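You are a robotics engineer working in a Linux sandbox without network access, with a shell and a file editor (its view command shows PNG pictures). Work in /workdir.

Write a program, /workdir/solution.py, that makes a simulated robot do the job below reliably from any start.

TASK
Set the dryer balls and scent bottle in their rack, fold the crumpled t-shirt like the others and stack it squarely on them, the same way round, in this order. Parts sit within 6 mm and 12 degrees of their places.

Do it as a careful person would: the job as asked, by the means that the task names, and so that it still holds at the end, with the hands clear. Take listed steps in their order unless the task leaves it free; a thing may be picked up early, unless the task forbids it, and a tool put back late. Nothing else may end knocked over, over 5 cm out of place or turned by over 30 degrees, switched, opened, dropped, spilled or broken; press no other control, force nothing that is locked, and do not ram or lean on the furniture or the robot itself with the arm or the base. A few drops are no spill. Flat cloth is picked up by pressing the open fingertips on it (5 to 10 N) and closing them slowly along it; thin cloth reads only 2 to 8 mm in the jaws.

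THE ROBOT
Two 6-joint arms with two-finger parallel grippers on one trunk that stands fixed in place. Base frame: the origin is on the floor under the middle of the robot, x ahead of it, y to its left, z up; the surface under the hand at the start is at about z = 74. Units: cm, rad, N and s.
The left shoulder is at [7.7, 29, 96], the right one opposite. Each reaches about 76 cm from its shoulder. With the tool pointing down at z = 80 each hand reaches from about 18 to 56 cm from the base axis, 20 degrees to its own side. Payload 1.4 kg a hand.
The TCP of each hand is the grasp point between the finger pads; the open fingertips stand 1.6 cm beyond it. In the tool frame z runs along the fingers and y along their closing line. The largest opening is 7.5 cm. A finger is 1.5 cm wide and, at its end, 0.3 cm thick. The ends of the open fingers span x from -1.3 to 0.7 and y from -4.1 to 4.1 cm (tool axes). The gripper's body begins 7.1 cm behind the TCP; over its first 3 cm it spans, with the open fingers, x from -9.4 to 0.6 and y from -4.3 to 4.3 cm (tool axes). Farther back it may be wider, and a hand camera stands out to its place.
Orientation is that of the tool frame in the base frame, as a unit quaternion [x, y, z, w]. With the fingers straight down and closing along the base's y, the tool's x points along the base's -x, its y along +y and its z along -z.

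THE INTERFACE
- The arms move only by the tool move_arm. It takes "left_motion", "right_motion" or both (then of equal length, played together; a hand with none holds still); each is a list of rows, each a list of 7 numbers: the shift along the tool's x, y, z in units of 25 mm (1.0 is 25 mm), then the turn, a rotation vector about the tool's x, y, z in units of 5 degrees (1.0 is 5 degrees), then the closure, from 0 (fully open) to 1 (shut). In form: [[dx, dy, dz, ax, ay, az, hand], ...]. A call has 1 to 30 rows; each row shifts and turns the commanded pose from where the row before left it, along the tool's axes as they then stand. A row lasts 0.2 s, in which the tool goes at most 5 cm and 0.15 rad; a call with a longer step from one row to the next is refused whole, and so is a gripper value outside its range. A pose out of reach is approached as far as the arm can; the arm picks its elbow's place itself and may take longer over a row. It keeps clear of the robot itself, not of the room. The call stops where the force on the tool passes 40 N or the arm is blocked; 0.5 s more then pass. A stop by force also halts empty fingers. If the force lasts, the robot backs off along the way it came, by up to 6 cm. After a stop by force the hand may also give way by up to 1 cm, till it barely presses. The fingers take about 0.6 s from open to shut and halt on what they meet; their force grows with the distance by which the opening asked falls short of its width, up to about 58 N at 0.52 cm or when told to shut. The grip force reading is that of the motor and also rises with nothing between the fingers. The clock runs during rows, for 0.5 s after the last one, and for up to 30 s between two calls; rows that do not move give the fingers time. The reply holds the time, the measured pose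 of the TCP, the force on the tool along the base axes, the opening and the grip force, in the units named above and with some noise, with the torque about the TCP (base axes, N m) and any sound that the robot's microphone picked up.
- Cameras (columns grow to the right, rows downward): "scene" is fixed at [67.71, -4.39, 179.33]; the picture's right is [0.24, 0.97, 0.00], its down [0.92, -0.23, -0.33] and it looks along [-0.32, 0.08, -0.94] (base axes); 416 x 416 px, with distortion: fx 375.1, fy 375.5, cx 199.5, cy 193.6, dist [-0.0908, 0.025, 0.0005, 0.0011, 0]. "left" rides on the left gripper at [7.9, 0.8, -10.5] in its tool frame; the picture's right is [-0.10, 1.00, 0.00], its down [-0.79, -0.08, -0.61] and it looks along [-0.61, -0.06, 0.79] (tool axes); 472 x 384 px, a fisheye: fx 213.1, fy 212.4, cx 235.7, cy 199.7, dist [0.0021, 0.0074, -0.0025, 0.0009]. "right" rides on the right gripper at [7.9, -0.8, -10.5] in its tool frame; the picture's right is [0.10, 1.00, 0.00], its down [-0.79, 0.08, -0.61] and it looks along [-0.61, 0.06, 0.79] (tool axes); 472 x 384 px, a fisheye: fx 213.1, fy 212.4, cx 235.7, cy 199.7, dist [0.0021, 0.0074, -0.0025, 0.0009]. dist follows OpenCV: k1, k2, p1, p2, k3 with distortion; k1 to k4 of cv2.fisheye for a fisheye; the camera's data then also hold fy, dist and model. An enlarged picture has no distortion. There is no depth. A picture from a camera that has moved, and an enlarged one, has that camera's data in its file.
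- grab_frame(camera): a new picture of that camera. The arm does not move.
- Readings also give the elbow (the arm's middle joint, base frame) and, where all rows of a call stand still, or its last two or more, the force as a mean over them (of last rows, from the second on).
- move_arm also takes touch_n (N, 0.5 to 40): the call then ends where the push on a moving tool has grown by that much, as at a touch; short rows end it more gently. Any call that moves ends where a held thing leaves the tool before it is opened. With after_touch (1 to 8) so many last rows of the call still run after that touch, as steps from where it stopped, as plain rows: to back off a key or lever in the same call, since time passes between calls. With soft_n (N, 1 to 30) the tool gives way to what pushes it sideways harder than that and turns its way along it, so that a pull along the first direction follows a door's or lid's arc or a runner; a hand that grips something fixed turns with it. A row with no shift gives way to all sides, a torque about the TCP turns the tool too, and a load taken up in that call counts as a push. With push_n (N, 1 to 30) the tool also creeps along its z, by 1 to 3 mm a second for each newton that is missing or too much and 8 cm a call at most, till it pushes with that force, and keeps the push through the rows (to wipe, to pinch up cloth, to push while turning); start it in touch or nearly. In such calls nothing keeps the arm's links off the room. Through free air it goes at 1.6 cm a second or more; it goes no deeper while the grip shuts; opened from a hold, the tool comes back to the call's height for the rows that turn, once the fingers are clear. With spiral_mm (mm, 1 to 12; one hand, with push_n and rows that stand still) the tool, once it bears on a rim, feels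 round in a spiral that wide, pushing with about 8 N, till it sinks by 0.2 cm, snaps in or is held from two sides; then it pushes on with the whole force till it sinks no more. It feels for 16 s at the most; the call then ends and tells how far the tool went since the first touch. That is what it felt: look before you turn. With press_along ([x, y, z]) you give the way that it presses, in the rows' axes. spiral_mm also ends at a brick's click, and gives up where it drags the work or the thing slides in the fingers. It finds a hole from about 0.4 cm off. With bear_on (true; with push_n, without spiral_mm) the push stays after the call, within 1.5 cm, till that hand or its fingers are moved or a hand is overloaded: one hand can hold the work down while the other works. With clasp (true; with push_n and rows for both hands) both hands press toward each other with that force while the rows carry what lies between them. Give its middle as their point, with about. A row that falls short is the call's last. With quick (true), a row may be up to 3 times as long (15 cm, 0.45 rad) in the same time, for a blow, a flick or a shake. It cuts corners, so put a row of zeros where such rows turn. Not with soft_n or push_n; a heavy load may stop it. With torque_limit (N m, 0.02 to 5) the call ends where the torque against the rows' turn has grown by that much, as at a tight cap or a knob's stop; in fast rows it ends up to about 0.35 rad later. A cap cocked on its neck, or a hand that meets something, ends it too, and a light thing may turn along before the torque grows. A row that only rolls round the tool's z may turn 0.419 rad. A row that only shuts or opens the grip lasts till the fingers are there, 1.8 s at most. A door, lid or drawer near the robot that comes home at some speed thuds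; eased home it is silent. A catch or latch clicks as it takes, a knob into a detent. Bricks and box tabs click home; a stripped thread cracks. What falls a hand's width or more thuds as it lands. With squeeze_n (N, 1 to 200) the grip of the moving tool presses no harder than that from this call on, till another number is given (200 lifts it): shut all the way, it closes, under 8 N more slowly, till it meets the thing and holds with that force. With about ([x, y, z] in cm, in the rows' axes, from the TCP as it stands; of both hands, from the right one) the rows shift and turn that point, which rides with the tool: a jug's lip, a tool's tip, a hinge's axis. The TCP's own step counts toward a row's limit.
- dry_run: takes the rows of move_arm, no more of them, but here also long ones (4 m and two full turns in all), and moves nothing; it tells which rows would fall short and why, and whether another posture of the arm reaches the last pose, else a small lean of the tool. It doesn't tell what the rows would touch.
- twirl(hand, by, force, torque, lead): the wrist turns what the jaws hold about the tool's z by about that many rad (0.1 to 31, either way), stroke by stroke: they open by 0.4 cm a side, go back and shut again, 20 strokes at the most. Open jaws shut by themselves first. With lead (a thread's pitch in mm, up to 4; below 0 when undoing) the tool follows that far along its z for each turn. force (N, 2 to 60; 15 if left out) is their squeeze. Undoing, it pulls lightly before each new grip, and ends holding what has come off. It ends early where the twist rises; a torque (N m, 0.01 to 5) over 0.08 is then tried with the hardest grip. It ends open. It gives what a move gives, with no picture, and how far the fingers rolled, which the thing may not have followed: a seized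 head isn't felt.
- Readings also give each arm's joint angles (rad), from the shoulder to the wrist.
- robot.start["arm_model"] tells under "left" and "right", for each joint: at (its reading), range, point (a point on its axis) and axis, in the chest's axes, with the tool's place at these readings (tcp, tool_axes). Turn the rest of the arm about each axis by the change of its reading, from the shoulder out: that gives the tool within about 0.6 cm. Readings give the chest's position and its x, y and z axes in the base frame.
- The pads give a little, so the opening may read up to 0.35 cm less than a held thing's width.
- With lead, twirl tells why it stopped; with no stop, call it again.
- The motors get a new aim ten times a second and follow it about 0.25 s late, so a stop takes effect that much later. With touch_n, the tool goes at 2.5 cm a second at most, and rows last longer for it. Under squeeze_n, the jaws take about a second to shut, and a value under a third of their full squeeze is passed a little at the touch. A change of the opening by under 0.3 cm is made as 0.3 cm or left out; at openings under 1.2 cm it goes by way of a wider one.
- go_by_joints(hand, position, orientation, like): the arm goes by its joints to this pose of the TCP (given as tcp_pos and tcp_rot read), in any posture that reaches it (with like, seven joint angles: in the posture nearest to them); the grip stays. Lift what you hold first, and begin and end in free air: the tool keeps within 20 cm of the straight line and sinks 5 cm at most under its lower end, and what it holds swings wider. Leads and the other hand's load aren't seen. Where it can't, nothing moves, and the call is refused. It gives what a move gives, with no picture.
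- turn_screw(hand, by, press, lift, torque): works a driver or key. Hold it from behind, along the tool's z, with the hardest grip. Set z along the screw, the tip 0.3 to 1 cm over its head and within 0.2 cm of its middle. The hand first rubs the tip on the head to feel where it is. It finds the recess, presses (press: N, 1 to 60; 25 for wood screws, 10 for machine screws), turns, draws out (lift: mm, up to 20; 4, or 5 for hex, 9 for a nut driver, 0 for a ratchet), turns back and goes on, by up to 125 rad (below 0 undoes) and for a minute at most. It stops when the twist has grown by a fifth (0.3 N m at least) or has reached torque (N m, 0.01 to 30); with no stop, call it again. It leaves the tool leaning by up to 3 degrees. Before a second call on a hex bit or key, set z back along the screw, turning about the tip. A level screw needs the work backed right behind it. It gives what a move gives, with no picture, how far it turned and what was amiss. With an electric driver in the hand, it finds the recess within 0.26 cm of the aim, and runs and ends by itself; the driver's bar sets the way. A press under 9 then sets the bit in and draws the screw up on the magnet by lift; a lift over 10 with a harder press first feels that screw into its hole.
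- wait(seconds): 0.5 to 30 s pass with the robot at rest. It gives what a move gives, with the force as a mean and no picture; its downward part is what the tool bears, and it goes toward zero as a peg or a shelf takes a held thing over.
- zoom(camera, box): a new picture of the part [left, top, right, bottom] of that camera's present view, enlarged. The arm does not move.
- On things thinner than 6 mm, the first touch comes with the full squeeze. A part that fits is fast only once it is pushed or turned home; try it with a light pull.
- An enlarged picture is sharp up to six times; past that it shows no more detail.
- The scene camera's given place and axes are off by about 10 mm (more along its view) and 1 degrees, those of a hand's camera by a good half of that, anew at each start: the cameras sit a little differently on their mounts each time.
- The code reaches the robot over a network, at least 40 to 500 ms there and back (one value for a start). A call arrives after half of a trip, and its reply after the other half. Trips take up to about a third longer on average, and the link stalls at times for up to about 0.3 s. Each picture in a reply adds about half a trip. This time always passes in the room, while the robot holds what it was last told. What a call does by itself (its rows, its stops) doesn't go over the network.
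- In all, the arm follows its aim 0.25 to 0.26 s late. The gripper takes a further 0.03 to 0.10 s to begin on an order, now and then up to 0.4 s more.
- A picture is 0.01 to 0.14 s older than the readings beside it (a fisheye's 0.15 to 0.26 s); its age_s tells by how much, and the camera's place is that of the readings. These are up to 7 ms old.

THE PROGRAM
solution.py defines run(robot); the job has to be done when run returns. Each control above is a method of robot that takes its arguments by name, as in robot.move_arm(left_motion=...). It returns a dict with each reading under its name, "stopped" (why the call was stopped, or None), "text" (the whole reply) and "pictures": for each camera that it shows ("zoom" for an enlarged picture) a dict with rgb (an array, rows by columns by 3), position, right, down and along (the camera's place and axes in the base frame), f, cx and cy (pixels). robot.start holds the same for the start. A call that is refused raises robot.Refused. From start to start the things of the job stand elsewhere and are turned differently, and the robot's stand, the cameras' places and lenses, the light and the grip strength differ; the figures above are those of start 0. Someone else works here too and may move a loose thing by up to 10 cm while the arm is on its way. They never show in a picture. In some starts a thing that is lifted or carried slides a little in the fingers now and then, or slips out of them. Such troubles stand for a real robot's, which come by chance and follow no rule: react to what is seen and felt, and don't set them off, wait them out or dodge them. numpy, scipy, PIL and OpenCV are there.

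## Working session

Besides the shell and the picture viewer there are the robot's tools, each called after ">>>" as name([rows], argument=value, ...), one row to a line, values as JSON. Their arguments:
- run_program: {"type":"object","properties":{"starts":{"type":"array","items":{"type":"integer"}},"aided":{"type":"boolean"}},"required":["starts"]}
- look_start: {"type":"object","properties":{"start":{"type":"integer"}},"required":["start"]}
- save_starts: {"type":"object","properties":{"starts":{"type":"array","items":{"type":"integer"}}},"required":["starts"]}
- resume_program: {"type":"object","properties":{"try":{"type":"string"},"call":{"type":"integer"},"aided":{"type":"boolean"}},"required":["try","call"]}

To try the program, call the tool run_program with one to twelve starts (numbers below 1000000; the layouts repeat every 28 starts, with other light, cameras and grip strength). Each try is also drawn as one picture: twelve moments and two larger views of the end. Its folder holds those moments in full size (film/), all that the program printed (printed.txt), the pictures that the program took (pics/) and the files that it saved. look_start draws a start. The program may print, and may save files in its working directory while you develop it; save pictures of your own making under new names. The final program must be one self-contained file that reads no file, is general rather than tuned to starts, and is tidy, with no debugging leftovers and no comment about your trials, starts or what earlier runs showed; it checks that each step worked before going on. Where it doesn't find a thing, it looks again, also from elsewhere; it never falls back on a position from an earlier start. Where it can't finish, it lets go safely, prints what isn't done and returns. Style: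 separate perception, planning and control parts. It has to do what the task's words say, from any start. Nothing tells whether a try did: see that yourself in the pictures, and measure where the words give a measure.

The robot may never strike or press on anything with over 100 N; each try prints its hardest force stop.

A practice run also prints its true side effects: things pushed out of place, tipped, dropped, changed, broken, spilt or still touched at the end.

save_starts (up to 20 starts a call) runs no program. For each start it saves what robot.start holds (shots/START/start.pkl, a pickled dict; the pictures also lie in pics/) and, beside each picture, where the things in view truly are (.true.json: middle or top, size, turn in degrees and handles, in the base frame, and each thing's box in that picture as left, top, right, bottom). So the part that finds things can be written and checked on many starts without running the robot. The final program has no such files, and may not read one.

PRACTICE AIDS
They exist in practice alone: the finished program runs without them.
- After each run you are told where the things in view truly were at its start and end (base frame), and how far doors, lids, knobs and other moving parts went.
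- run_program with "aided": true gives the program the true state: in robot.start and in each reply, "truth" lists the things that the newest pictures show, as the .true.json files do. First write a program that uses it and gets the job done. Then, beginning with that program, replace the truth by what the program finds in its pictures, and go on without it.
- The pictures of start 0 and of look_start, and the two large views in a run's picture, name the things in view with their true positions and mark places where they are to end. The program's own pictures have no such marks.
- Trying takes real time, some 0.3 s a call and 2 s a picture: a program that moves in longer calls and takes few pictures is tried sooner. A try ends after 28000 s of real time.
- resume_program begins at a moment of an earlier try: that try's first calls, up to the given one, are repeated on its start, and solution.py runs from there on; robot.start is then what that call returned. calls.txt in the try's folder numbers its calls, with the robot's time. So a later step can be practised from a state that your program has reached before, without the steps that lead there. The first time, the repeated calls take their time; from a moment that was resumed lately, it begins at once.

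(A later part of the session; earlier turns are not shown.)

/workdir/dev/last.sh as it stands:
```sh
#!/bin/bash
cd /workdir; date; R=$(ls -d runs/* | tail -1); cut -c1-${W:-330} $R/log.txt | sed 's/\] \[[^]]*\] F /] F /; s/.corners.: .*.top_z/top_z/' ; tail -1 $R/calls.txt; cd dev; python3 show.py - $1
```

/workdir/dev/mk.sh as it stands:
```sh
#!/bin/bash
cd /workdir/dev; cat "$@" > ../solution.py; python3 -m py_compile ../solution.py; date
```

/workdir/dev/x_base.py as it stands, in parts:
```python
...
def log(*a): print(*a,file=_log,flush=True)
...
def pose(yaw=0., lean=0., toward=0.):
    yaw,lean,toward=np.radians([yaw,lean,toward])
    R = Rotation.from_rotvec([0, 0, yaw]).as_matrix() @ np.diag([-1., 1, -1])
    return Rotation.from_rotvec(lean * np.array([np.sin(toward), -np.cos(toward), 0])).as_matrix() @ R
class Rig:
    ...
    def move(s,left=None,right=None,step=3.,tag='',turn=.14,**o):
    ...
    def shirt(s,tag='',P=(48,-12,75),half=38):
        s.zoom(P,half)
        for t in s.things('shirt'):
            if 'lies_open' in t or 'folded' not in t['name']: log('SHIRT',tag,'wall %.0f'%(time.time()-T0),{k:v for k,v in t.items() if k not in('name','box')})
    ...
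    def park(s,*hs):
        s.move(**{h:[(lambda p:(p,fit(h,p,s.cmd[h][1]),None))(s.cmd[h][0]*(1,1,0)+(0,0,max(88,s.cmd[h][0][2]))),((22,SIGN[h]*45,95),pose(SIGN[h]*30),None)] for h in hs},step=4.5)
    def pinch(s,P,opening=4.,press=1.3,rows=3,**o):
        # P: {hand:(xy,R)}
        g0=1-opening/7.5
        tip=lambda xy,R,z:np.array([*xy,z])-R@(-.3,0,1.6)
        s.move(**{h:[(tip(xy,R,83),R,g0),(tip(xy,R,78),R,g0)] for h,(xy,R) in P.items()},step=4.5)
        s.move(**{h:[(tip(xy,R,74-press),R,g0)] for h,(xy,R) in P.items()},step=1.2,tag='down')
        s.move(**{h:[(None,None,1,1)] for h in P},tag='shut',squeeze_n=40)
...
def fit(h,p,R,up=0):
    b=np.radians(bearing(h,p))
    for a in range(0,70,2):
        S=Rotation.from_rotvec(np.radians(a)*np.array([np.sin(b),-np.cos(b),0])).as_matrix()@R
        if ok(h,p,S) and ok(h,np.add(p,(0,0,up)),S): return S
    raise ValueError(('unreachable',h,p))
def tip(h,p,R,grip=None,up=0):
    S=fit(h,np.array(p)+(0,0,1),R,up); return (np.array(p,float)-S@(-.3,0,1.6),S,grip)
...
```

View /workdir/view/a.png

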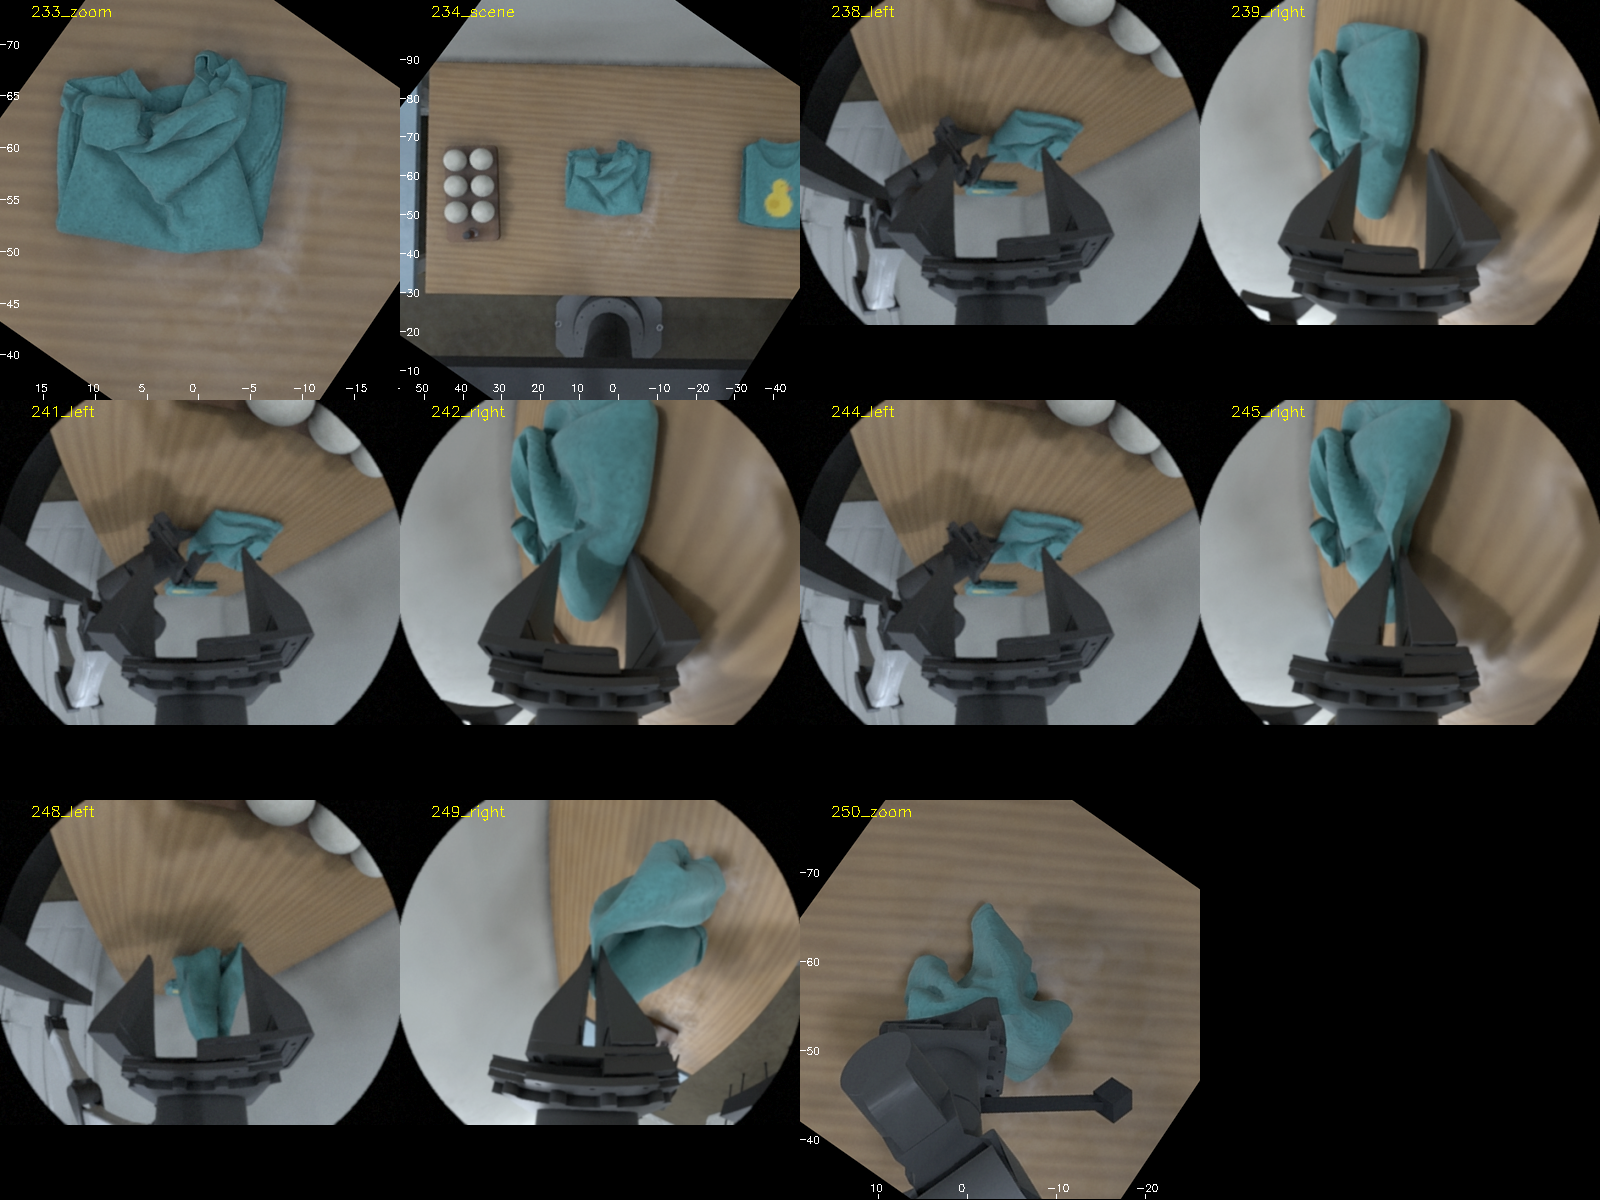

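```bash
cd /workdir/dev; cat > x1.py <<'EOF'
def run(robot):
    g=Rig(robot); h='right'
    log('wall0',time.time())
    g.move(right=[((35,-45,100),pose(0,10),0)],step=4.5)
    T=[t for t in robot.grab_frame(camera=h)['truth'] if 'folded' in t['name']]; log(T)
    T.sort(key=lambda t:t['centre'][2]); c=np.array(T[0]['centre']); a=np.radians(T[0]['yaw']+90)
    ex,ey=np.array([np.cos(a),np.sin(a),0]),np.array([-np.sin(a),np.cos(a),0])
    # touch top
    p=c*(1,1,0)-ex*4
    g.move(right=[tip(h,p+(0,0,84),pose(0),1)],step=4.5)
    g.move(right=[tip(h,p+(0,0,76),pose(0),1)],step=1,tag='top')
    robot.grab_frame(camera=h)
    g.move(right=[tip(h,p+(0,0,88),pose(0),0)],step=4)
    R=pose(np.degrees(a)+90)
    p=c*(1,1,0)-ey*13-ex*2
    g.move(right=[tip(h,p+(0,0,86),R,0),tip(h,p+(0,0,74.5),R,0)],step=3)
    robot.grab_frame(camera=h)
    g.move(right=[tip(h,p+ey*7+(0,0,74.5),R,0)],step=.8,tag='push')
    log([t for t in robot.grab_frame(camera=h)['truth'] if 'folded' in t['name']])
    g.move(right=[tip(h,p+(0,0,76),R,0),tip(h,p+(0,0,90),R,0)],step=3)
    robot.wait(seconds=30)
    log([t for t in robot.grab_frame(camera=h)['truth'] if 'folded' in t['name']])
    log('wall1',time.time())
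EOF
./mk.sh x_base.py x1.py
```

```text
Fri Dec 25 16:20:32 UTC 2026
```

>>> run_program(starts=[0,11,14,8], aided=true)

```text
start 0: the program crashed; ended at 8 s after 6 calls; force stops 0; side effects: none; picture: runs/021_start0/film.png
truly, at the start (base frame, cm): wooden ball rack middle [43.7, 32.5, 74.9], turned 52.0 degrees; wool dryer ball middle [33.1, 14.4, 76.6], turned 109.0 degrees; wool dryer ball middle [34.1, -15.7, 76.6], turned -49.0 degrees; wool dryer ball middle [44.7, 9.2, 76.6], turned 97.0 degrees; wool dryer ball middle [67.0, 13.1, 76.6], turned 160.0 degrees; wool dryer ball middle [34.4, 4.3, 76.6], turned -27.0 degrees; wool dryer ball middle [32.4, -31.6, 76.6], turned 64.0 degrees; scent bottle middle [36.9, -5.1, 77.2], turned -6.0 degrees; teal t-shirt middle [52.2, -14.0, 76.2], its own corners (two of the hem, then the upper outer ends) [[47.1, -16.4, 74.3], [52.6, -13.4, 74.2], [55.4, -20.2, 74.1], [47.8, -2.5, 74.1]], the middle of its top edge [56.7, -10.5, 74.2], 22% lying open
truly, at the end (base frame, cm): wooden ball rack middle [43.7, 32.5, 74.9], turned 52.0 degrees; wool dryer ball middle [33.1, 14.4, 76.6], turned 109.0 degrees; wool dryer ball middle [34.1, -15.7, 76.6], turned -49.0 degrees; wool dryer ball middle [44.7, 9.2, 76.6], turned 97.0 degrees; wool dryer ball middle [67.0, 13.1, 76.6], turned 160.0 degrees; wool dryer ball middle [34.4, 4.3, 76.6], turned -27.0 degrees; wool dryer ball middle [32.4, -31.6, 76.6], turned 64.0 degrees; scent bottle middle [36.9, -5.1, 77.2], turned -6.0 degrees; teal t-shirt middle [52.2, -14.0, 76.2], its own corners (two of the hem, then the upper outer ends) [[47.1, -16.4, 74.3], [52.6, -13.4, 74.2], [55.4, -20.2, 74.1], [47.8, -2.5, 74.1]], the middle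 of its top edge [56.7, -10.5, 74.2], 22% lying open; folded teal t-shirt middle [56.2, -53.5, 77.1], turned -91.0 degrees; folded teal t-shirt middle [56.0, -53.4, 75.0], turned -94.0 degrees
Traceback (most recent call last):
  File "solution.py", line 157, in run
    g.move(right=[tip(h,p+(0,0,86),R,0),tip(h,p+(0,0,74.5),R,0)],step=3)
                  ~~~^^^^^^^^^^^^^^^^^^
  File "solution.py", line 130, in tip
    S=fit(h,np.array(p)+(0,0,1),R,up); return (np.array(p,float)-S@(-.3,0,1.6),S,grip)
  File "solution.py", line 128, in fit
    raise ValueError(('unreachable',h,p))
ValueError: ('unreachable', 'right', array([ 53.32, -66.38,  87.  ]))

start 11: the program crashed; ended at 8 s after 6 calls; force stops 0; side effects: none; picture: runs/021_start11/film.png
truly, at the start (base frame, cm): wooden ball rack middle [61.0, 17.3, 74.9], turned -113.0 degrees; wool dryer ball middle [32.1, 14.3, 76.6], turned -162.0 degrees; wool dryer ball middle [39.8, 11.0, 76.6], turned -94.0 degrees; wool dryer ball middle [29.9, -7.4, 76.6], turned 8.0 degrees; wool dryer ball middle [41.3, 2.7, 76.6], turned 70.0 degrees; wool dryer ball middle [53.4, -0.5, 76.6], turned -77.0 degrees; wool dryer ball middle [42.6, -26.8, 76.6], turned 177.0 degrees; scent bottle middle [22.0, -0.6, 77.2], turned -113.0 degrees; teal t-shirt middle [50.7, -17.5, 76.2], its own corners (two of the hem, then the upper outer ends) [[45.7, -20.0, 74.3], [51.1, -17.0, 74.2], [54.1, -23.7, 74.1], [46.1, -6.1, 74.2]], the middle of its top edge [55.2, -13.9, 74.2], 22% lying open; folded teal t-shirt middle [52.4, -45.1, 77.1], turned -88.0 degrees; folded teal t-shirt middle [52.2, -44.8, 75.0], turned -91.0 degrees
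truly, at the end (base frame, cm): wooden ball rack middle [61.0, 17.3, 74.9], turned -113.0 degrees; wool dryer ball middle [32.1, 14.3, 76.6], turned -162.0 degrees; wool dryer ball middle [39.8, 11.0, 76.6], turned -94.0 degrees; wool dryer ball middle [29.9, -7.4, 76.6], turned 8.0 degrees; wool dryer ball middle [41.3, 2.7, 76.6], turned 70.0 degrees; wool dryer ball middle [53.4, -0.5, 76.6], turned -77.0 degrees; wool dryer ball middle [42.6, -26.8, 76.6], turned 177.0 degrees; scent bottle middle [22.0, -0.6, 77.2], turned -113.0 degrees; teal t-shirt middle [50.7, -17.5, 76.2], its own corners (two of the hem, then the upper outer ends) [[45.7, -20.0, 74.3], [51.1, -17.0, 74.2], [54.1, -23.7, 74.1], [46.1, -6.1, 74.2]], the middle of its top edge [55.2, -13.9, 74.2], 22% lying open; folded teal t-shirt middle [52.3, -45.0, 77.1], turned -88.0 degrees; folded teal t-shirt middle [52.2, -44.6, 75.0], turned -91.0 degrees
Traceback (most recent call last):
  File "solution.py", line 157, in run
    g.move(right=[tip(h,p+(0,0,86),R,0),tip(h,p+(0,0,74.5),R,0)],step=3)
                  ~~~^^^^^^^^^^^^^^^^^^
  File "solution.py", line 130, in tip
    S=fit(h,np.array(p)+(0,0,1),R,up); return (np.array(p,float)-S@(-.3,0,1.6),S,grip)
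  File "solution.py", line 128, in fit
    raise ValueError(('unreachable',h,p))
ValueError: ('unreachable', 'right', array([ 49.97, -57.76,  87.  ]))

start 14: the program ran to its end; ended at 49 s after 13 calls; force stops 0; side effects: none; picture: runs/021_start14/film.png
truly, at the start (base frame, cm): wooden ball rack middle [55.9, 34.9, 74.9], turned 93.0 degrees; wool dryer ball middle [47.6, 3.8, 76.6], turned -4.0 degrees; wool dryer ball middle [67.3, 3.4, 76.6], turned -174.0 degrees; wool dryer ball middle [53.1, 21.6, 76.6], turned 3.0 degrees; wool dryer ball middle [41.5, 19.9, 76.6], turned 33.0 degrees; wool dryer ball middle [43.2, -5.8, 76.6], turned 35.0 degrees; wool dryer ball middle [35.1, -21.6, 76.6], turned -111.0 degrees; scent bottle middle [42.5, -15.3, 77.2], turned 22.0 degrees; teal t-shirt middle [57.2, -14.0, 76.2], its own corners (two of the hem, then the upper outer ends) [[52.1, -16.4, 74.3], [57.6, -13.4, 74.2], [60.4, -20.2, 74.1], [52.8, -2.5, 74.1]], the middle of its top edge [61.7, -10.5, 74.2], 22% lying open
truly, at the end (base frame, cm): wooden ball rack middle [55.9, 34.9, 74.9], turned 93.0 degrees; wool dryer ball middle [47.6, 3.8, 76.6], turned -4.0 degrees; wool dryer ball middle [67.3, 3.4, 76.6], turned -174.0 degrees; wool dryer ball middle [53.1, 21.6, 76.6], turned 3.0 degrees; wool dryer ball middle [41.5, 19.9, 76.6], turned 33.0 degrees; wool dryer ball middle [43.2, -5.8, 76.6], turned 35.0 degrees; wool dryer ball middle [35.1, -21.6, 76.6], turned -111.0 degrees; scent bottle middle [42.5, -15.3, 77.2], turned 22.0 degrees; teal t-shirt middle [57.2, -14.0, 76.2], its own corners (two of the hem, then the upper outer ends) [[52.1, -16.4, 74.3], [57.6, -13.4, 74.2], [60.4, -20.2, 74.1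], [52.8, -2.5, 74.1]], the middle of its top edge [61.7, -10.5, 74.2], 22% lying open; folded teal t-shirt middle [60.3, -41.5, 75.0], turned -98.0 degrees; folded teal t-shirt middle [61.7, -39.0, 77.1], turned -100.0 degrees

start 8: the program crashed; ended at 8 s after 6 calls; force stops 0; side effects: none; picture: runs/021_start8/film.png
truly, at the start (base frame, cm): wooden ball rack middle [34.3, 25.5, 74.9], turned -165.0 degrees; wool dryer ball middle [35.6, 1.8, 76.6], turned -75.0 degrees; wool dryer ball middle [54.7, 6.5, 76.6], turned 162.0 degrees; wool dryer ball middle [46.2, -3.1, 76.6], turned 81.0 degrees; wool dryer ball middle [27.3, 2.6, 76.6], turned -173.0 degrees; wool dryer ball middle [29.0, -35.9, 76.6], turned -86.0 degrees; wool dryer ball middle [27.7, -14.9, 76.6], turned 154.0 degrees; scent bottle middle [32.9, -22.7, 77.2], turned 109.0 degrees; teal t-shirt middle [47.2, -19.0, 76.2], its own corners (two of the hem, then the upper outer ends) [[42.1, -21.4, 74.3], [47.6, -18.4, 74.2], [50.4, -25.2, 74.1], [42.8, -7.5, 74.1]], the middle of its top edge [51.7, -15.5, 74.2], 22% lying open
truly, at the end (base frame, cm): wooden ball rack middle [34.3, 25.5, 74.9], turned -165.0 degrees; wool dryer ball middle [35.6, 1.8, 76.6], turned -75.0 degrees; wool dryer ball middle [54.7, 6.5, 76.6], turned 162.0 degrees; wool dryer ball middle [46.2, -3.1, 76.6], turned 81.0 degrees; wool dryer ball middle [27.3, 2.6, 76.6], turned -173.0 degrees; wool dryer ball middle [29.0, -35.9, 76.6], turned -86.0 degrees; wool dryer ball middle [27.7, -14.9, 76.6], turned 154.0 degrees; scent bottle middle [32.9, -22.7, 77.2], turned 109.0 degrees; teal t-shirt middle [47.2, -19.0, 76.2], its own corners (two of the hem, then the upper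 outer ends) [[42.1, -21.4, 74.3], [47.6, -18.4, 74.2], [50.4, -25.2, 74.1], [42.8, -7.5, 74.1]], the middle of its top edge [51.7, -15.5, 74.2], 22% lying open; folded teal t-shirt middle [48.2, -47.1, 77.1], turned -83.0 degrees; folded teal t-shirt middle [48.2, -46.3, 75.0], turned -86.0 degrees
Traceback (most recent call last):
  File "solution.py", line 157, in run
    g.move(right=[tip(h,p+(0,0,86),R,0),tip(h,p+(0,0,74.5),R,0)],step=3)
                  ~~~^^^^^^^^^^^^^^^^^^
  File "solution.py", line 130, in tip
    S=fit(h,np.array(p)+(0,0,1),R,up); return (np.array(p,float)-S@(-.3,0,1.6),S,grip)
  File "solution.py", line 128, in fit
    raise ValueError(('unreachable',h,p))
ValueError: ('unreachable', 'right', array([ 47.21, -59.31,  87.  ]))
```

```bash
cd /workdir/dev; grep wall ../runs/02[1-4]*/log.txt; W=420 ./last.sh
```

```text
../runs/021_start0/log.txt:wall0 1798215672.4949095
../runs/021_start11/log.txt:wall0 1798215673.0212278
../runs/021_start14/log.txt:wall0 1798215672.9688103
../runs/021_start14/log.txt:wall1 1798215695.964728
../runs/021_start8/log.txt:wall0 1798215673.5378623
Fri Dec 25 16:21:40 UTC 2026
wall0 1798215673.5378623
 t 2.4 right at [ 34.69 -44.63 100.23] err [-0.31  0.37  0.23] F [-5.3, 2.5, -3.1] open 7.51 0.1 
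[{'name': 'folded teal t-shirt', 'centre': [48.2, -46.9, 77.1], 'size': [18.9, 22.9, 2.1], 'yaw': -84.0, 'tilt': 0, 'foot_top_z': [76.1, 78.2]}, {'name': 'folded teal t-shirt', 'centre': [48.3, -46.2, 75.0], 'size': [18.9, 22.9, 2.1], 'yaw': -86.0, 'tilt': 0, 'foot_top_z': [73.8, 76.2]}]
 t 4.2 right at [ 43.8  -46.35  85.73] err [-0.21  0.13  0.13] F [-7.9, 2.0, -0.7] open 0.0 43.5 
top t 6.5 right at [ 44.48 -46.73  79.29] err [ 0.47 -0.25  1.69] F [1.1, 0.5, 4.3] open 0.0 44.3 
 t 7.9 right at [ 44.   -46.15  88.86] err [-0.01  0.33 -0.74] F [-2.1, 0.7, -1.7] open 7.51 0.0 
6 7.9 s move_arm
/workdir/runs/021_start8 2
```

View /workdir/view/a.png

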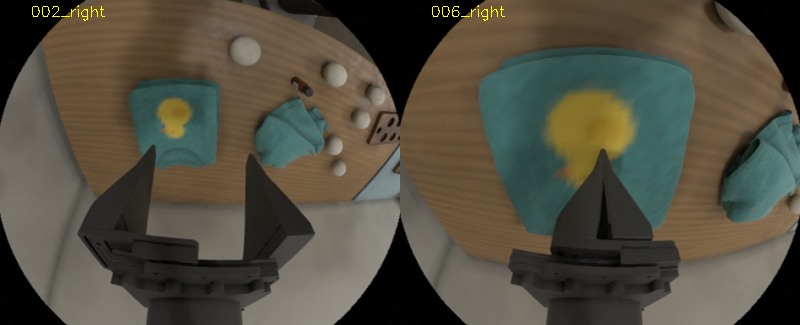

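```bash
cd /workdir/dev; cat > x1.py <<'EOF'
def run(robot):
    g=Rig(robot); h='right'
    g.pinch({h:((53.0,-6.2),pose(-40))},opening=4.5)
    robot.grab_frame(camera=h)
    pts=np.array([(53,-6.2),(55,-15),(60,-27),(64,-38),(64,-46),(60,-50.5),(54,-51),(49.5,-50.5)])
    P=[pts[0]]
    for a,b in zip(pts,pts[1:]):
        n=int(np.linalg.norm(b-a)/1.5)+1; P+=[a+(b-a)*(i+1)/n for i in range(n)]
    phi=np.radians(-130); W=[]
    for a,b in zip(P,P[1:]):
        d=b-a; phi+=np.linalg.norm(d)*np.sin(np.arctan2(d[1],d[0])-phi)/16
        z=np.interp(b[1],[-50,-36,-28,-20,-6],[80,81,81.5,77,76])
        W.append(tip(h,(*b,z),pose(np.degrees(phi)+90),1))
    log('phi',np.degrees(phi))
    k=len(W)//3
    for w in (W[:k],W[k:2*k],W[2*k:]):
        g.move(right=w,step=2); robot.grab_frame(camera=h); g.shirt('drag',(58,-30,76),25)
    g.move(right=[(g.cmd[h][0]-(0,0,1.5),None,1),(None,None,.5,1)])
    g.move(right=[(g.cmd[h][0]+(0,0,8),None,None)])
    g.move(right=[((42,-43,100),pose(0,35),0)],step=4.5); r=robot.grab_frame(camera=h); log(r['truth'])
    g.park(h); g.shirt('end',(58,-35,76),22)
EOF
./mk.sh x_base.py x1.py
```

```text
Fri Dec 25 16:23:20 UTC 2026
```

>>> resume_program(try="runs/019_start14", call=185, aided=true)

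```text
start 14: the program ran to its end; ended at 387 s after 20 calls; force stops 0; side effects: none; picture: runs/022_start14/film.png
truly, at the start (base frame, cm): wooden ball rack middle [55.9, 34.9, 74.9], turned 93.0 degrees; wool dryer ball middle [47.6, 3.8, 76.6], turned -4.0 degrees; wool dryer ball middle [67.3, 3.4, 76.6], turned -174.0 degrees; wool dryer ball middle [53.1, 21.6, 76.6], turned 3.0 degrees; wool dryer ball middle [41.5, 19.9, 76.6], turned 33.0 degrees; wool dryer ball middle [43.2, -5.8, 76.6], turned 35.0 degrees; wool dryer ball middle [35.1, -21.6, 76.6], turned -111.0 degrees; scent bottle middle [42.5, -15.3, 77.2], turned 22.0 degrees; teal t-shirt middle [57.2, -14.0, 76.2], its own corners (two of the hem, then the upper outer ends) [[52.1, -16.4, 74.3], [57.6, -13.4, 74.2], [60.4, -20.2, 74.1], [52.8, -2.5, 74.1]], the middle of its top edge [61.7, -10.5, 74.2], 22% lying open
truly, at the end (base frame, cm): wooden ball rack middle [55.9, 34.9, 74.9], turned 93.0 degrees; wool dryer ball middle [57.7, 38.3, 77.5], turned 80.0 degrees; wool dryer ball middle [51.5, 31.4, 77.5], turned -178.0 degrees; wool dryer ball middle [64.5, 32.0, 77.6], turned -44.0 degrees; wool dryer ball middle [64.1, 38.6, 77.5], turned 93.0 degrees; wool dryer ball middle [57.9, 31.6, 77.5], turned 28.0 degrees; wool dryer ball middle [51.2, 38.1, 77.5], turned 0.0 degrees; scent bottle middle [45.8, 34.3, 77.7], turned 94.0 degrees; teal t-shirt middle [60.0, 0.9, 75.7], its own corners (two of the hem, then the upper outer ends) [[61.8, 2.6, 77.6], [69.5, -1.8, 76.8], [65.4, -1.8, 75.7], [63.8, 0.3, 75.6]], the middle of its top edge [64.4, 0.5, 74.2], 24% lying open; folded teal t-shirt middle [59.9, -42.9, 77.1], turned -93.0 degrees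; folded teal t-shirt middle [59.8, -42.9, 75.0], turned -96.0 degrees
```

```bash
cd /workdir/dev; ./last.sh
```

```text
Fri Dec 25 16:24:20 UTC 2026
 t 360.8 right at [53.43 -7.97 86.01] err [ 0.66 -1.96  6.41] F [-7.5, -2.9, -0.9] open 4.49 0.0 ['row 12 (row 12: joint 4 at its end (1 is at the shoulder); short by 3.4 cm and 0.017 rad
down t 363.6 right at [49.53 -7.74 75.92] err [-3.24 -1.73  1.62] F [-7.2, -3.6, 6.7] open 4.48 0.0 
shut t 365.9 right at [50.31 -7.01 75.66] err [-2.46 -1.    1.36] F [-3.4, -2.1, 4.2] open 0.0 25.0 
phi -131.7054696448452
 t 370.0 right at [ 54.74 -25.33  79.63] err [-3.47 -0.95 -1.29] F [10.5, 1.8, -0.6] open 0.0 25.2 
SHIRT drag wall 20 {'centre': [60.0, 0.9, 75.7], top_z': 80.5, 'own_corners': [[61.8, 2.6, 77.6], [69.5, -1.8, 76.8], [65.4, -1.8, 75.7], [63.8, 0.3, 75.6]], 'lies_open': 0.24, 'neck': [64.4, 0.5, 74.2]}
 t 374.2 right at [ 59.29 -44.11  81.09] err [-3.71 -0.89 -0.67] F [-8.2, 1.9, -1.0] open 0.0 25.5 
SHIRT drag wall 22 {'centre': [60.0, 0.9, 75.7], top_z': 80.5, 'own_corners': [[61.8, 2.6, 77.6], [69.5, -1.8, 76.8], [65.4, -1.8, 75.7], [63.8, 0.3, 75.6]], 'lies_open': 0.24, 'neck': [64.4, 0.5, 74.2]}
 t 378.7 right at [ 46.18 -51.27  82.8 ] err [-3.05 -0.99  1.21] F [11.2, -5.3, -0.9] open 0.0 24.5 
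SHIRT drag wall 25 {'centre': [60.0, 0.9, 75.7], top_z': 80.5, 'own_corners': [[61.8, 2.6, 77.6], [69.5, -1.8, 76.8], [65.4, -1.8, 75.7], [63.8, 0.3, 75.6]], 'lies_open': 0.24, 'neck': [64.4, 0.5, 74.2]}
 t 380.7 right at [ 45.7  -51.26  81.44] err [-3.53 -0.98  1.35] F [5.8, -3.0, -0.3] open 3.8 0.1 
 t 382.1 right at [ 48.11 -52.11  87.69] err [-1.12 -1.83 -0.4 ] F [-3.7, 1.5, -2.1] open 3.8 0.0 ['row 3 (row 3: joint 4 at its end (1 is at the shoulder); short by 1.9 cm and 0.0 rad)']
 t 384.2 right at [ 41.44 -42.64 101.35] err [-0.56  0.36  1.35] F [3.4, -1.4, 3.8] open 7.5 0.0 
[{'name': 'wooden ball rack', 'centre': [55.9, 34.9, 74.9], 'size': [13.2, 24.4, 1.8], 'yaw': 93.0, 'tilt': 0, 'foot_top_z': [74.0, 75.8]}, {'name': 'wool dryer ball', 'centre': [57.7, 38.3, 77.5], 'size': [5.2, 5.0, 5.2], 'yaw': 80.0, 'tilt': 21, 'foot_top_z': [74.0, 81.0]}, {'name': 'wool dryer ball', 'centre': [51.5, 31.4, 77
 t 386.6 right at [ 21.22 -44.35  97.61] err [-0.78  0.65  2.61] F [4.7, -2.8, 2.4] open 7.5 0.1 
SHIRT end wall 30 {'centre': [60.0, 0.9, 75.7], top_z': 80.5, 'own_corners': [[61.8, 2.6, 77.6], [69.5, -1.8, 76.8], [65.4, -1.8, 75.7], [63.8, 0.3, 75.6]], 'lies_open': 0.24, 'neck': [64.4, 0.5, 74.2]}
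205 386.9 s zoom
/workdir/runs/022_start14 11
```

View /workdir/view/a.png

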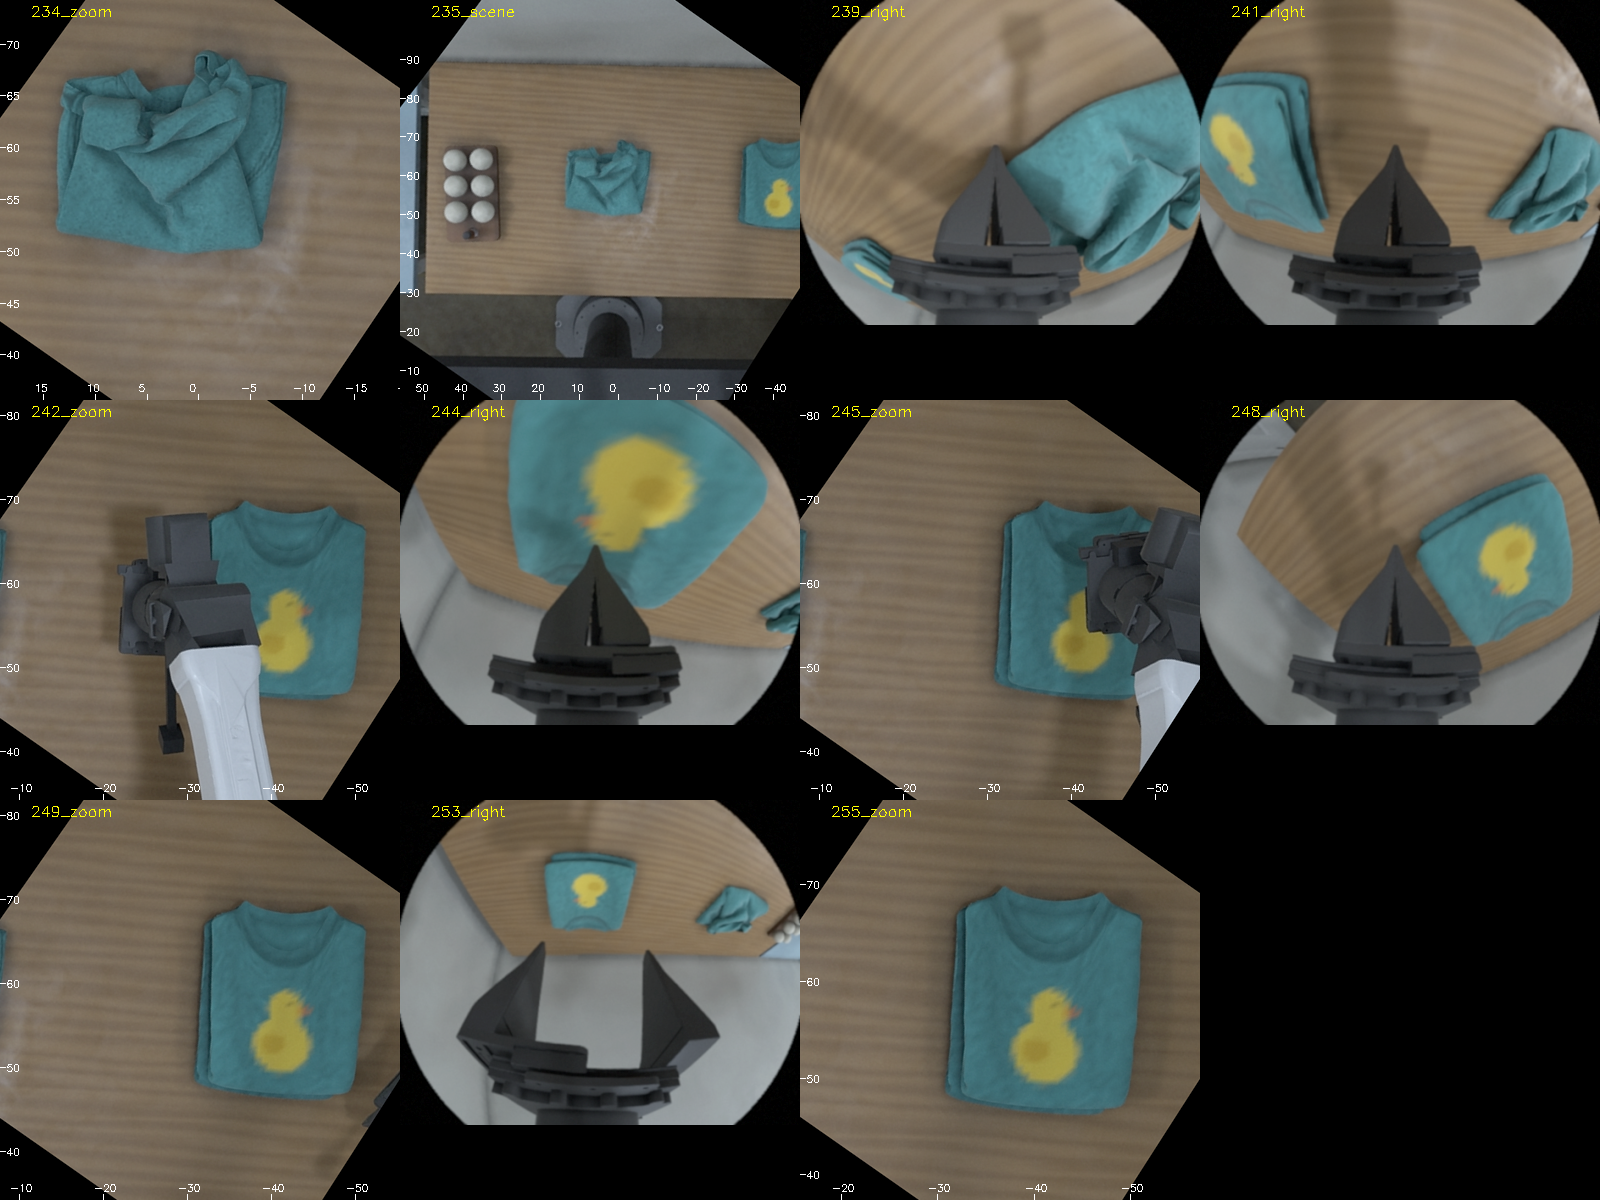

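```bash
cd /workdir/dev; sed -i 's/g.pinch({h:((53.0,-6.2),pose(-40))},opening=4.5)/g.pinch({h:((53.0,-6.2),fit(h,(53,-6.2,76),pose(-40),9))},opening=4.5)/; s/g.move(right=\[(g.cmd\[h\]\[0\]+(0,0,8),None,None)\])/g.move(right=[tip(h,g.cmd[h][0]+(-1,-1,6),g.cmd[h][1])])/; s/; log(r\[.truth.\])//; s/g.move(right=w,step=2); robot.grab_frame(camera=h); g.shirt(.drag.,(58,-30,76),25)/g.move(right=w,step=2); robot.grab_frame(camera=h)/' x1.py; ./mk.sh x_base.py x1.py
```

```text
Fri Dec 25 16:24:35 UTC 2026
```

>>> resume_program(try="runs/019_start14", call=185, aided=true)

```text
start 14: the program ran to its end; ended at 386 s after 17 calls; force stops 0; side effects: none; picture: runs/023_start14/film.png
truly, at the start (base frame, cm): wooden ball rack middle [55.9, 34.9, 74.9], turned 93.0 degrees; wool dryer ball middle [47.6, 3.8, 76.6], turned -4.0 degrees; wool dryer ball middle [67.3, 3.4, 76.6], turned -174.0 degrees; wool dryer ball middle [53.1, 21.6, 76.6], turned 3.0 degrees; wool dryer ball middle [41.5, 19.9, 76.6], turned 33.0 degrees; wool dryer ball middle [43.2, -5.8, 76.6], turned 35.0 degrees; wool dryer ball middle [35.1, -21.6, 76.6], turned -111.0 degrees; scent bottle middle [42.5, -15.3, 77.2], turned 22.0 degrees; teal t-shirt middle [57.2, -14.0, 76.2], its own corners (two of the hem, then the upper outer ends) [[52.1, -16.4, 74.3], [57.6, -13.4, 74.2], [60.4, -20.2, 74.1], [52.8, -2.5, 74.1]], the middle of its top edge [61.7, -10.5, 74.2], 22% lying open
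truly, at the end (base frame, cm): wooden ball rack middle [55.9, 34.9, 74.9], turned 93.0 degrees; wool dryer ball middle [57.7, 38.3, 77.5], turned 80.0 degrees; wool dryer ball middle [51.5, 31.4, 77.5], turned -178.0 degrees; wool dryer ball middle [64.5, 32.0, 77.6], turned -44.0 degrees; wool dryer ball middle [64.1, 38.6, 77.5], turned 93.0 degrees; wool dryer ball middle [57.9, 31.6, 77.5], turned 28.0 degrees; wool dryer ball middle [51.2, 38.1, 77.5], turned 0.0 degrees; scent bottle middle [45.8, 34.3, 77.7], turned 94.0 degrees; teal t-shirt middle [56.9, -42.0, 79.2], its own corners (two of the hem, then the upper outer ends) [[65.9, -38.8, 80.7], [66.7, -45.7, 80.8], [61.7, -44.8, 79.2], [60.9, -41.7, 79.7]], the middle of its top edge [66.3, -41.0, 78.3], 26% lying open; folded teal t-shirt middle [59.4, -46.2, 77.1], turned -102.0 degrees; folded teal t-shirt middle [59.6, -44.4, 75.0], turned -99.0 degrees
```

```bash
cd /workdir/dev; ./last.sh
```

```text
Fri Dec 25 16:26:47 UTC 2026
 t 361.1 right at [52.95 -6.33 80.5 ] err [ 0.38 -0.22  0.93] F [0.9, 0.5, 1.7] open 4.49 0.0 
down t 362.8 right at [53.03 -6.2  76.36] err [ 0.46 -0.09  2.09] F [-5.0, -1.6, 5.9] open 4.49 0.0 
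shut t 365.1 right at [53.88 -5.51 76.44] err [1.31 0.6  2.17] F [2.2, 0.9, 5.2] open 0.54 39.9 
phi -131.7054696448452
 t 369.4 right at [ 57.85 -24.37  80.01] err [-0.36  0.01 -0.91] F [12.8, 2.3, -0.9] open 0.52 38.8 
 t 373.2 right at [ 62.91 -41.59  81.5 ] err [-0.09  1.63 -0.26] F [-6.0, 4.1, 1.0] open 0.5 39.0 
 t 377.4 right at [ 49.61 -50.33  81.41] err [ 0.38 -0.05 -0.18] F [1.5, -0.3, -1.0] open 0.5 38.0 
 t 379.1 right at [ 49.09 -50.63  80.5 ] err [-0.14 -0.35  0.41] F [5.8, -3.4, 2.0] open 3.72 0.1 
 t 380.6 right at [ 47.63 -50.97  86.87] err [-0.27  0.06 -0.79] F [-7.2, 4.3, -2.3] open 3.71 0.0 
 t 382.7 right at [ 41.82 -43.32  99.84] err [-0.18 -0.32 -0.16] F [4.5, -1.8, 3.2] open 7.5 0.0 
 t 385.1 right at [ 22.29 -45.23  95.29] err [ 0.29 -0.23  0.29] F [3.1, -2.0, 1.2] open 7.5 0.1 
SHIRT end wall 99 {'centre': [56.9, -42.0, 79.2], top_z': 82.7, 'own_corners': [[65.9, -38.8, 80.7], [66.7, -45.7, 80.8], [61.7, -44.8, 79.2], [60.9, -41.7, 79.7]], 'lies_open': 0.26, 'neck': [66.3, -41.0, 78.3]}
202 385.5 s zoom
/workdir/runs/023_start14 8
```

View /workdir/view/a.png

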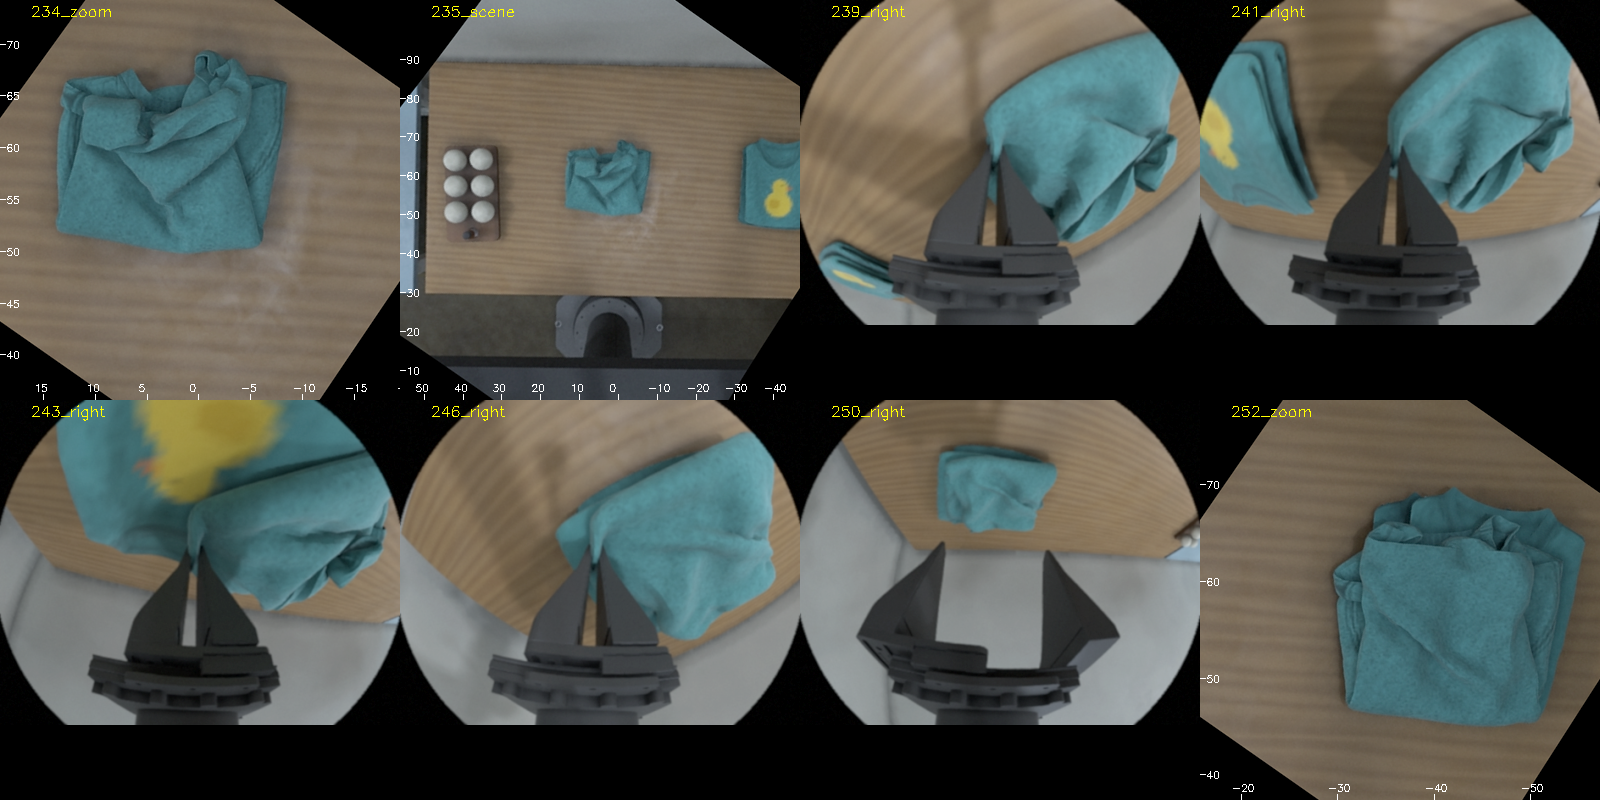

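```bash
cd /workdir/dev; cat > x1.py <<'EOF'
def run(robot):
    g=Rig(robot); h='right'
    g.pinch({h:((53.0,-6.2),fit(h,(53,-6.2,76),pose(-40),9))},opening=4.5)
    pts=np.array([(53,-6.2,76),(55,-15,77),(60,-27,83),(63,-36,88),(63,-44,89),(60,-49,88),(54,-51,84),(49.5,-50.5,80)])
    P=[pts[0]]
    for a,b in zip(pts,pts[1:]):
        n=int(np.linalg.norm(b-a)/1.5)+1; P+=[a+(b-a)*(i+1)/n for i in range(n)]
    phi=np.radians(-130); W=[]
    for a,b in zip(P,P[1:]):
        d=(b-a)[:2]; phi+=np.linalg.norm(d)*np.sin(np.arctan2(d[1],d[0])-phi)/16
        W.append(tip(h,b,pose(np.degrees(phi)+90),1))
    log('phi',np.degrees(phi))
    k=len(W)//7
    for w in (W[:3*k],W[3*k:4*k],W[4*k:5*k],W[5*k:6*k],W[6*k:]):
        g.move(right=w,step=2); log([(t['centre'],t['yaw']) for t in robot.grab_frame(camera=h)['truth'] if 'folded' in t['name']])
    g.move(right=[(g.cmd[h][0]-(0,0,1.5),None,1),(None,None,.5,1)])
    g.move(right=[tip(h,g.cmd[h][0]+(-1,-1,6),g.cmd[h][1])])
    g.park(h); g.shirt('end',(58,-35,76),22)
EOF
./mk.sh x_base.py x1.py
```

```text
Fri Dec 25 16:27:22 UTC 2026
```

>>> resume_program(try="runs/019_start14", call=185, aided=true)

```text
start 14: the program ran to its end; ended at 385 s after 18 calls; force stops 0; side effects: none; picture: runs/024_start14/film.png
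truly, at the start (base frame, cm): wooden ball rack middle [55.9, 34.9, 74.9], turned 93.0 degrees; wool dryer ball middle [47.6, 3.8, 76.6], turned -4.0 degrees; wool dryer ball middle [67.3, 3.4, 76.6], turned -174.0 degrees; wool dryer ball middle [53.1, 21.6, 76.6], turned 3.0 degrees; wool dryer ball middle [41.5, 19.9, 76.6], turned 33.0 degrees; wool dryer ball middle [43.2, -5.8, 76.6], turned 35.0 degrees; wool dryer ball middle [35.1, -21.6, 76.6], turned -111.0 degrees; scent bottle middle [42.5, -15.3, 77.2], turned 22.0 degrees; teal t-shirt middle [57.2, -14.0, 76.2], its own corners (two of the hem, then the upper outer ends) [[52.1, -16.4, 74.3], [57.6, -13.4, 74.2], [60.4, -20.2, 74.1], [52.8, -2.5, 74.1]], the middle of its top edge [61.7, -10.5, 74.2], 22% lying open
truly, at the end (base frame, cm): wooden ball rack middle [55.9, 34.9, 74.9], turned 93.0 degrees; wool dryer ball middle [57.7, 38.3, 77.5], turned 80.0 degrees; wool dryer ball middle [51.5, 31.4, 77.5], turned -178.0 degrees; wool dryer ball middle [64.5, 32.0, 77.6], turned -44.0 degrees; wool dryer ball middle [64.1, 38.6, 77.5], turned 93.0 degrees; wool dryer ball middle [57.9, 31.6, 77.5], turned 28.0 degrees; wool dryer ball middle [51.2, 38.1, 77.5], turned 0.0 degrees; scent bottle middle [45.8, 34.3, 77.7], turned 94.0 degrees; teal t-shirt middle [56.0, -41.8, 79.3], its own corners (two of the hem, then the upper outer ends) [[64.3, -37.1, 81.0], [68.4, -43.6, 79.5], [61.4, -44.5, 78.9], [59.7, -41.1, 79.5]], the middle of its top edge [64.9, -40.6, 78.3], 28% lying open; folded teal t-shirt middle [59.9, -42.9, 77.1], turned -93.0 degrees; folded teal t-shirt middle [59.8, -42.9, 75.0], turned -96.0 degrees
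```

```bash
cd /workdir/dev; ./last.sh
```

```text
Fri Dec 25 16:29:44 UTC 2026
 t 361.1 right at [52.95 -6.33 80.5 ] err [ 0.38 -0.22  0.93] F [0.9, 0.5, 1.7] open 4.49 0.0 
down t 362.8 right at [53.03 -6.2  76.36] err [ 0.46 -0.09  2.09] F [-5.0, -1.6, 5.9] open 4.49 0.0 
shut t 365.1 right at [53.88 -5.51 76.44] err [1.31 0.6  2.17] F [2.2, 0.9, 5.2] open 0.54 39.9 
phi -128.91989779152723
 t 369.7 right at [ 59.37 -28.31  84.65] err [-0.23 -0.14 -0.4 ] F [-12.1, 0.9, -1.7] open 0.52 38.7 
[([59.9, -42.9, 77.1], -93.0), ([59.8, -42.9, 75.0], -96.0)]
 t 371.9 right at [ 61.03 -35.12  87.11] err [-0.63 -0.25 -1.58] F [13.6, 0.5, 0.5] open 0.5 38.2 
[([59.9, -42.9, 77.1], -93.0), ([59.8, -42.9, 75.0], -96.0)]
 t 374.2 right at [ 61.89 -42.33  90.34] err [-0.07  0.21  0.26] F [-4.5, 1.7, -2.1] open 0.5 38.4 
[([59.9, -42.9, 77.1], -93.0), ([59.8, -42.9, 75.0], -96.0)]
 t 376.6 right at [ 57.79 -49.04  87.97] err [-0.08  0.08 -0.54] F [11.4, -4.6, 1.1] open 0.5 38.1 
[([59.9, -42.9, 77.1], -93.0), ([59.8, -42.9, 75.0], -96.0)]
 t 379.4 right at [ 49.48 -50.59  82.03] err [ 0.26 -0.3   0.44] F [7.0, -2.6, 0.4] open 0.52 38.5 
[([59.9, -42.9, 77.1], -93.0), ([59.8, -42.9, 75.0], -96.0)]
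 t 381.0 right at [ 49.17 -50.6   80.74] err [-0.05 -0.31  0.65] F [7.6, -3.5, 1.8] open 3.71 0.1 
 t 382.4 right at [ 47.79 -51.12  86.67] err [-0.09 -0.07 -0.99] F [8.3, -4.2, -0.1] open 3.72 0.1 
 t 384.7 right at [ 22.23 -45.31  94.97] err [ 0.23 -0.31 -0.03] F [4.5, -2.4, 2.0] open 3.72 0.1 
SHIRT end wall 105 {'centre': [56.0, -41.8, 79.3], top_z': 81.9, 'own_corners': [[64.3, -37.1, 81.0], [68.4, -43.6, 79.5], [61.4, -44.5, 78.9], [59.7, -41.1, 79.5]], 'lies_open': 0.28, 'neck': [64.9, -40.6, 78.3]}
203 384.9 s zoom
/workdir/runs/024_start14 8
```

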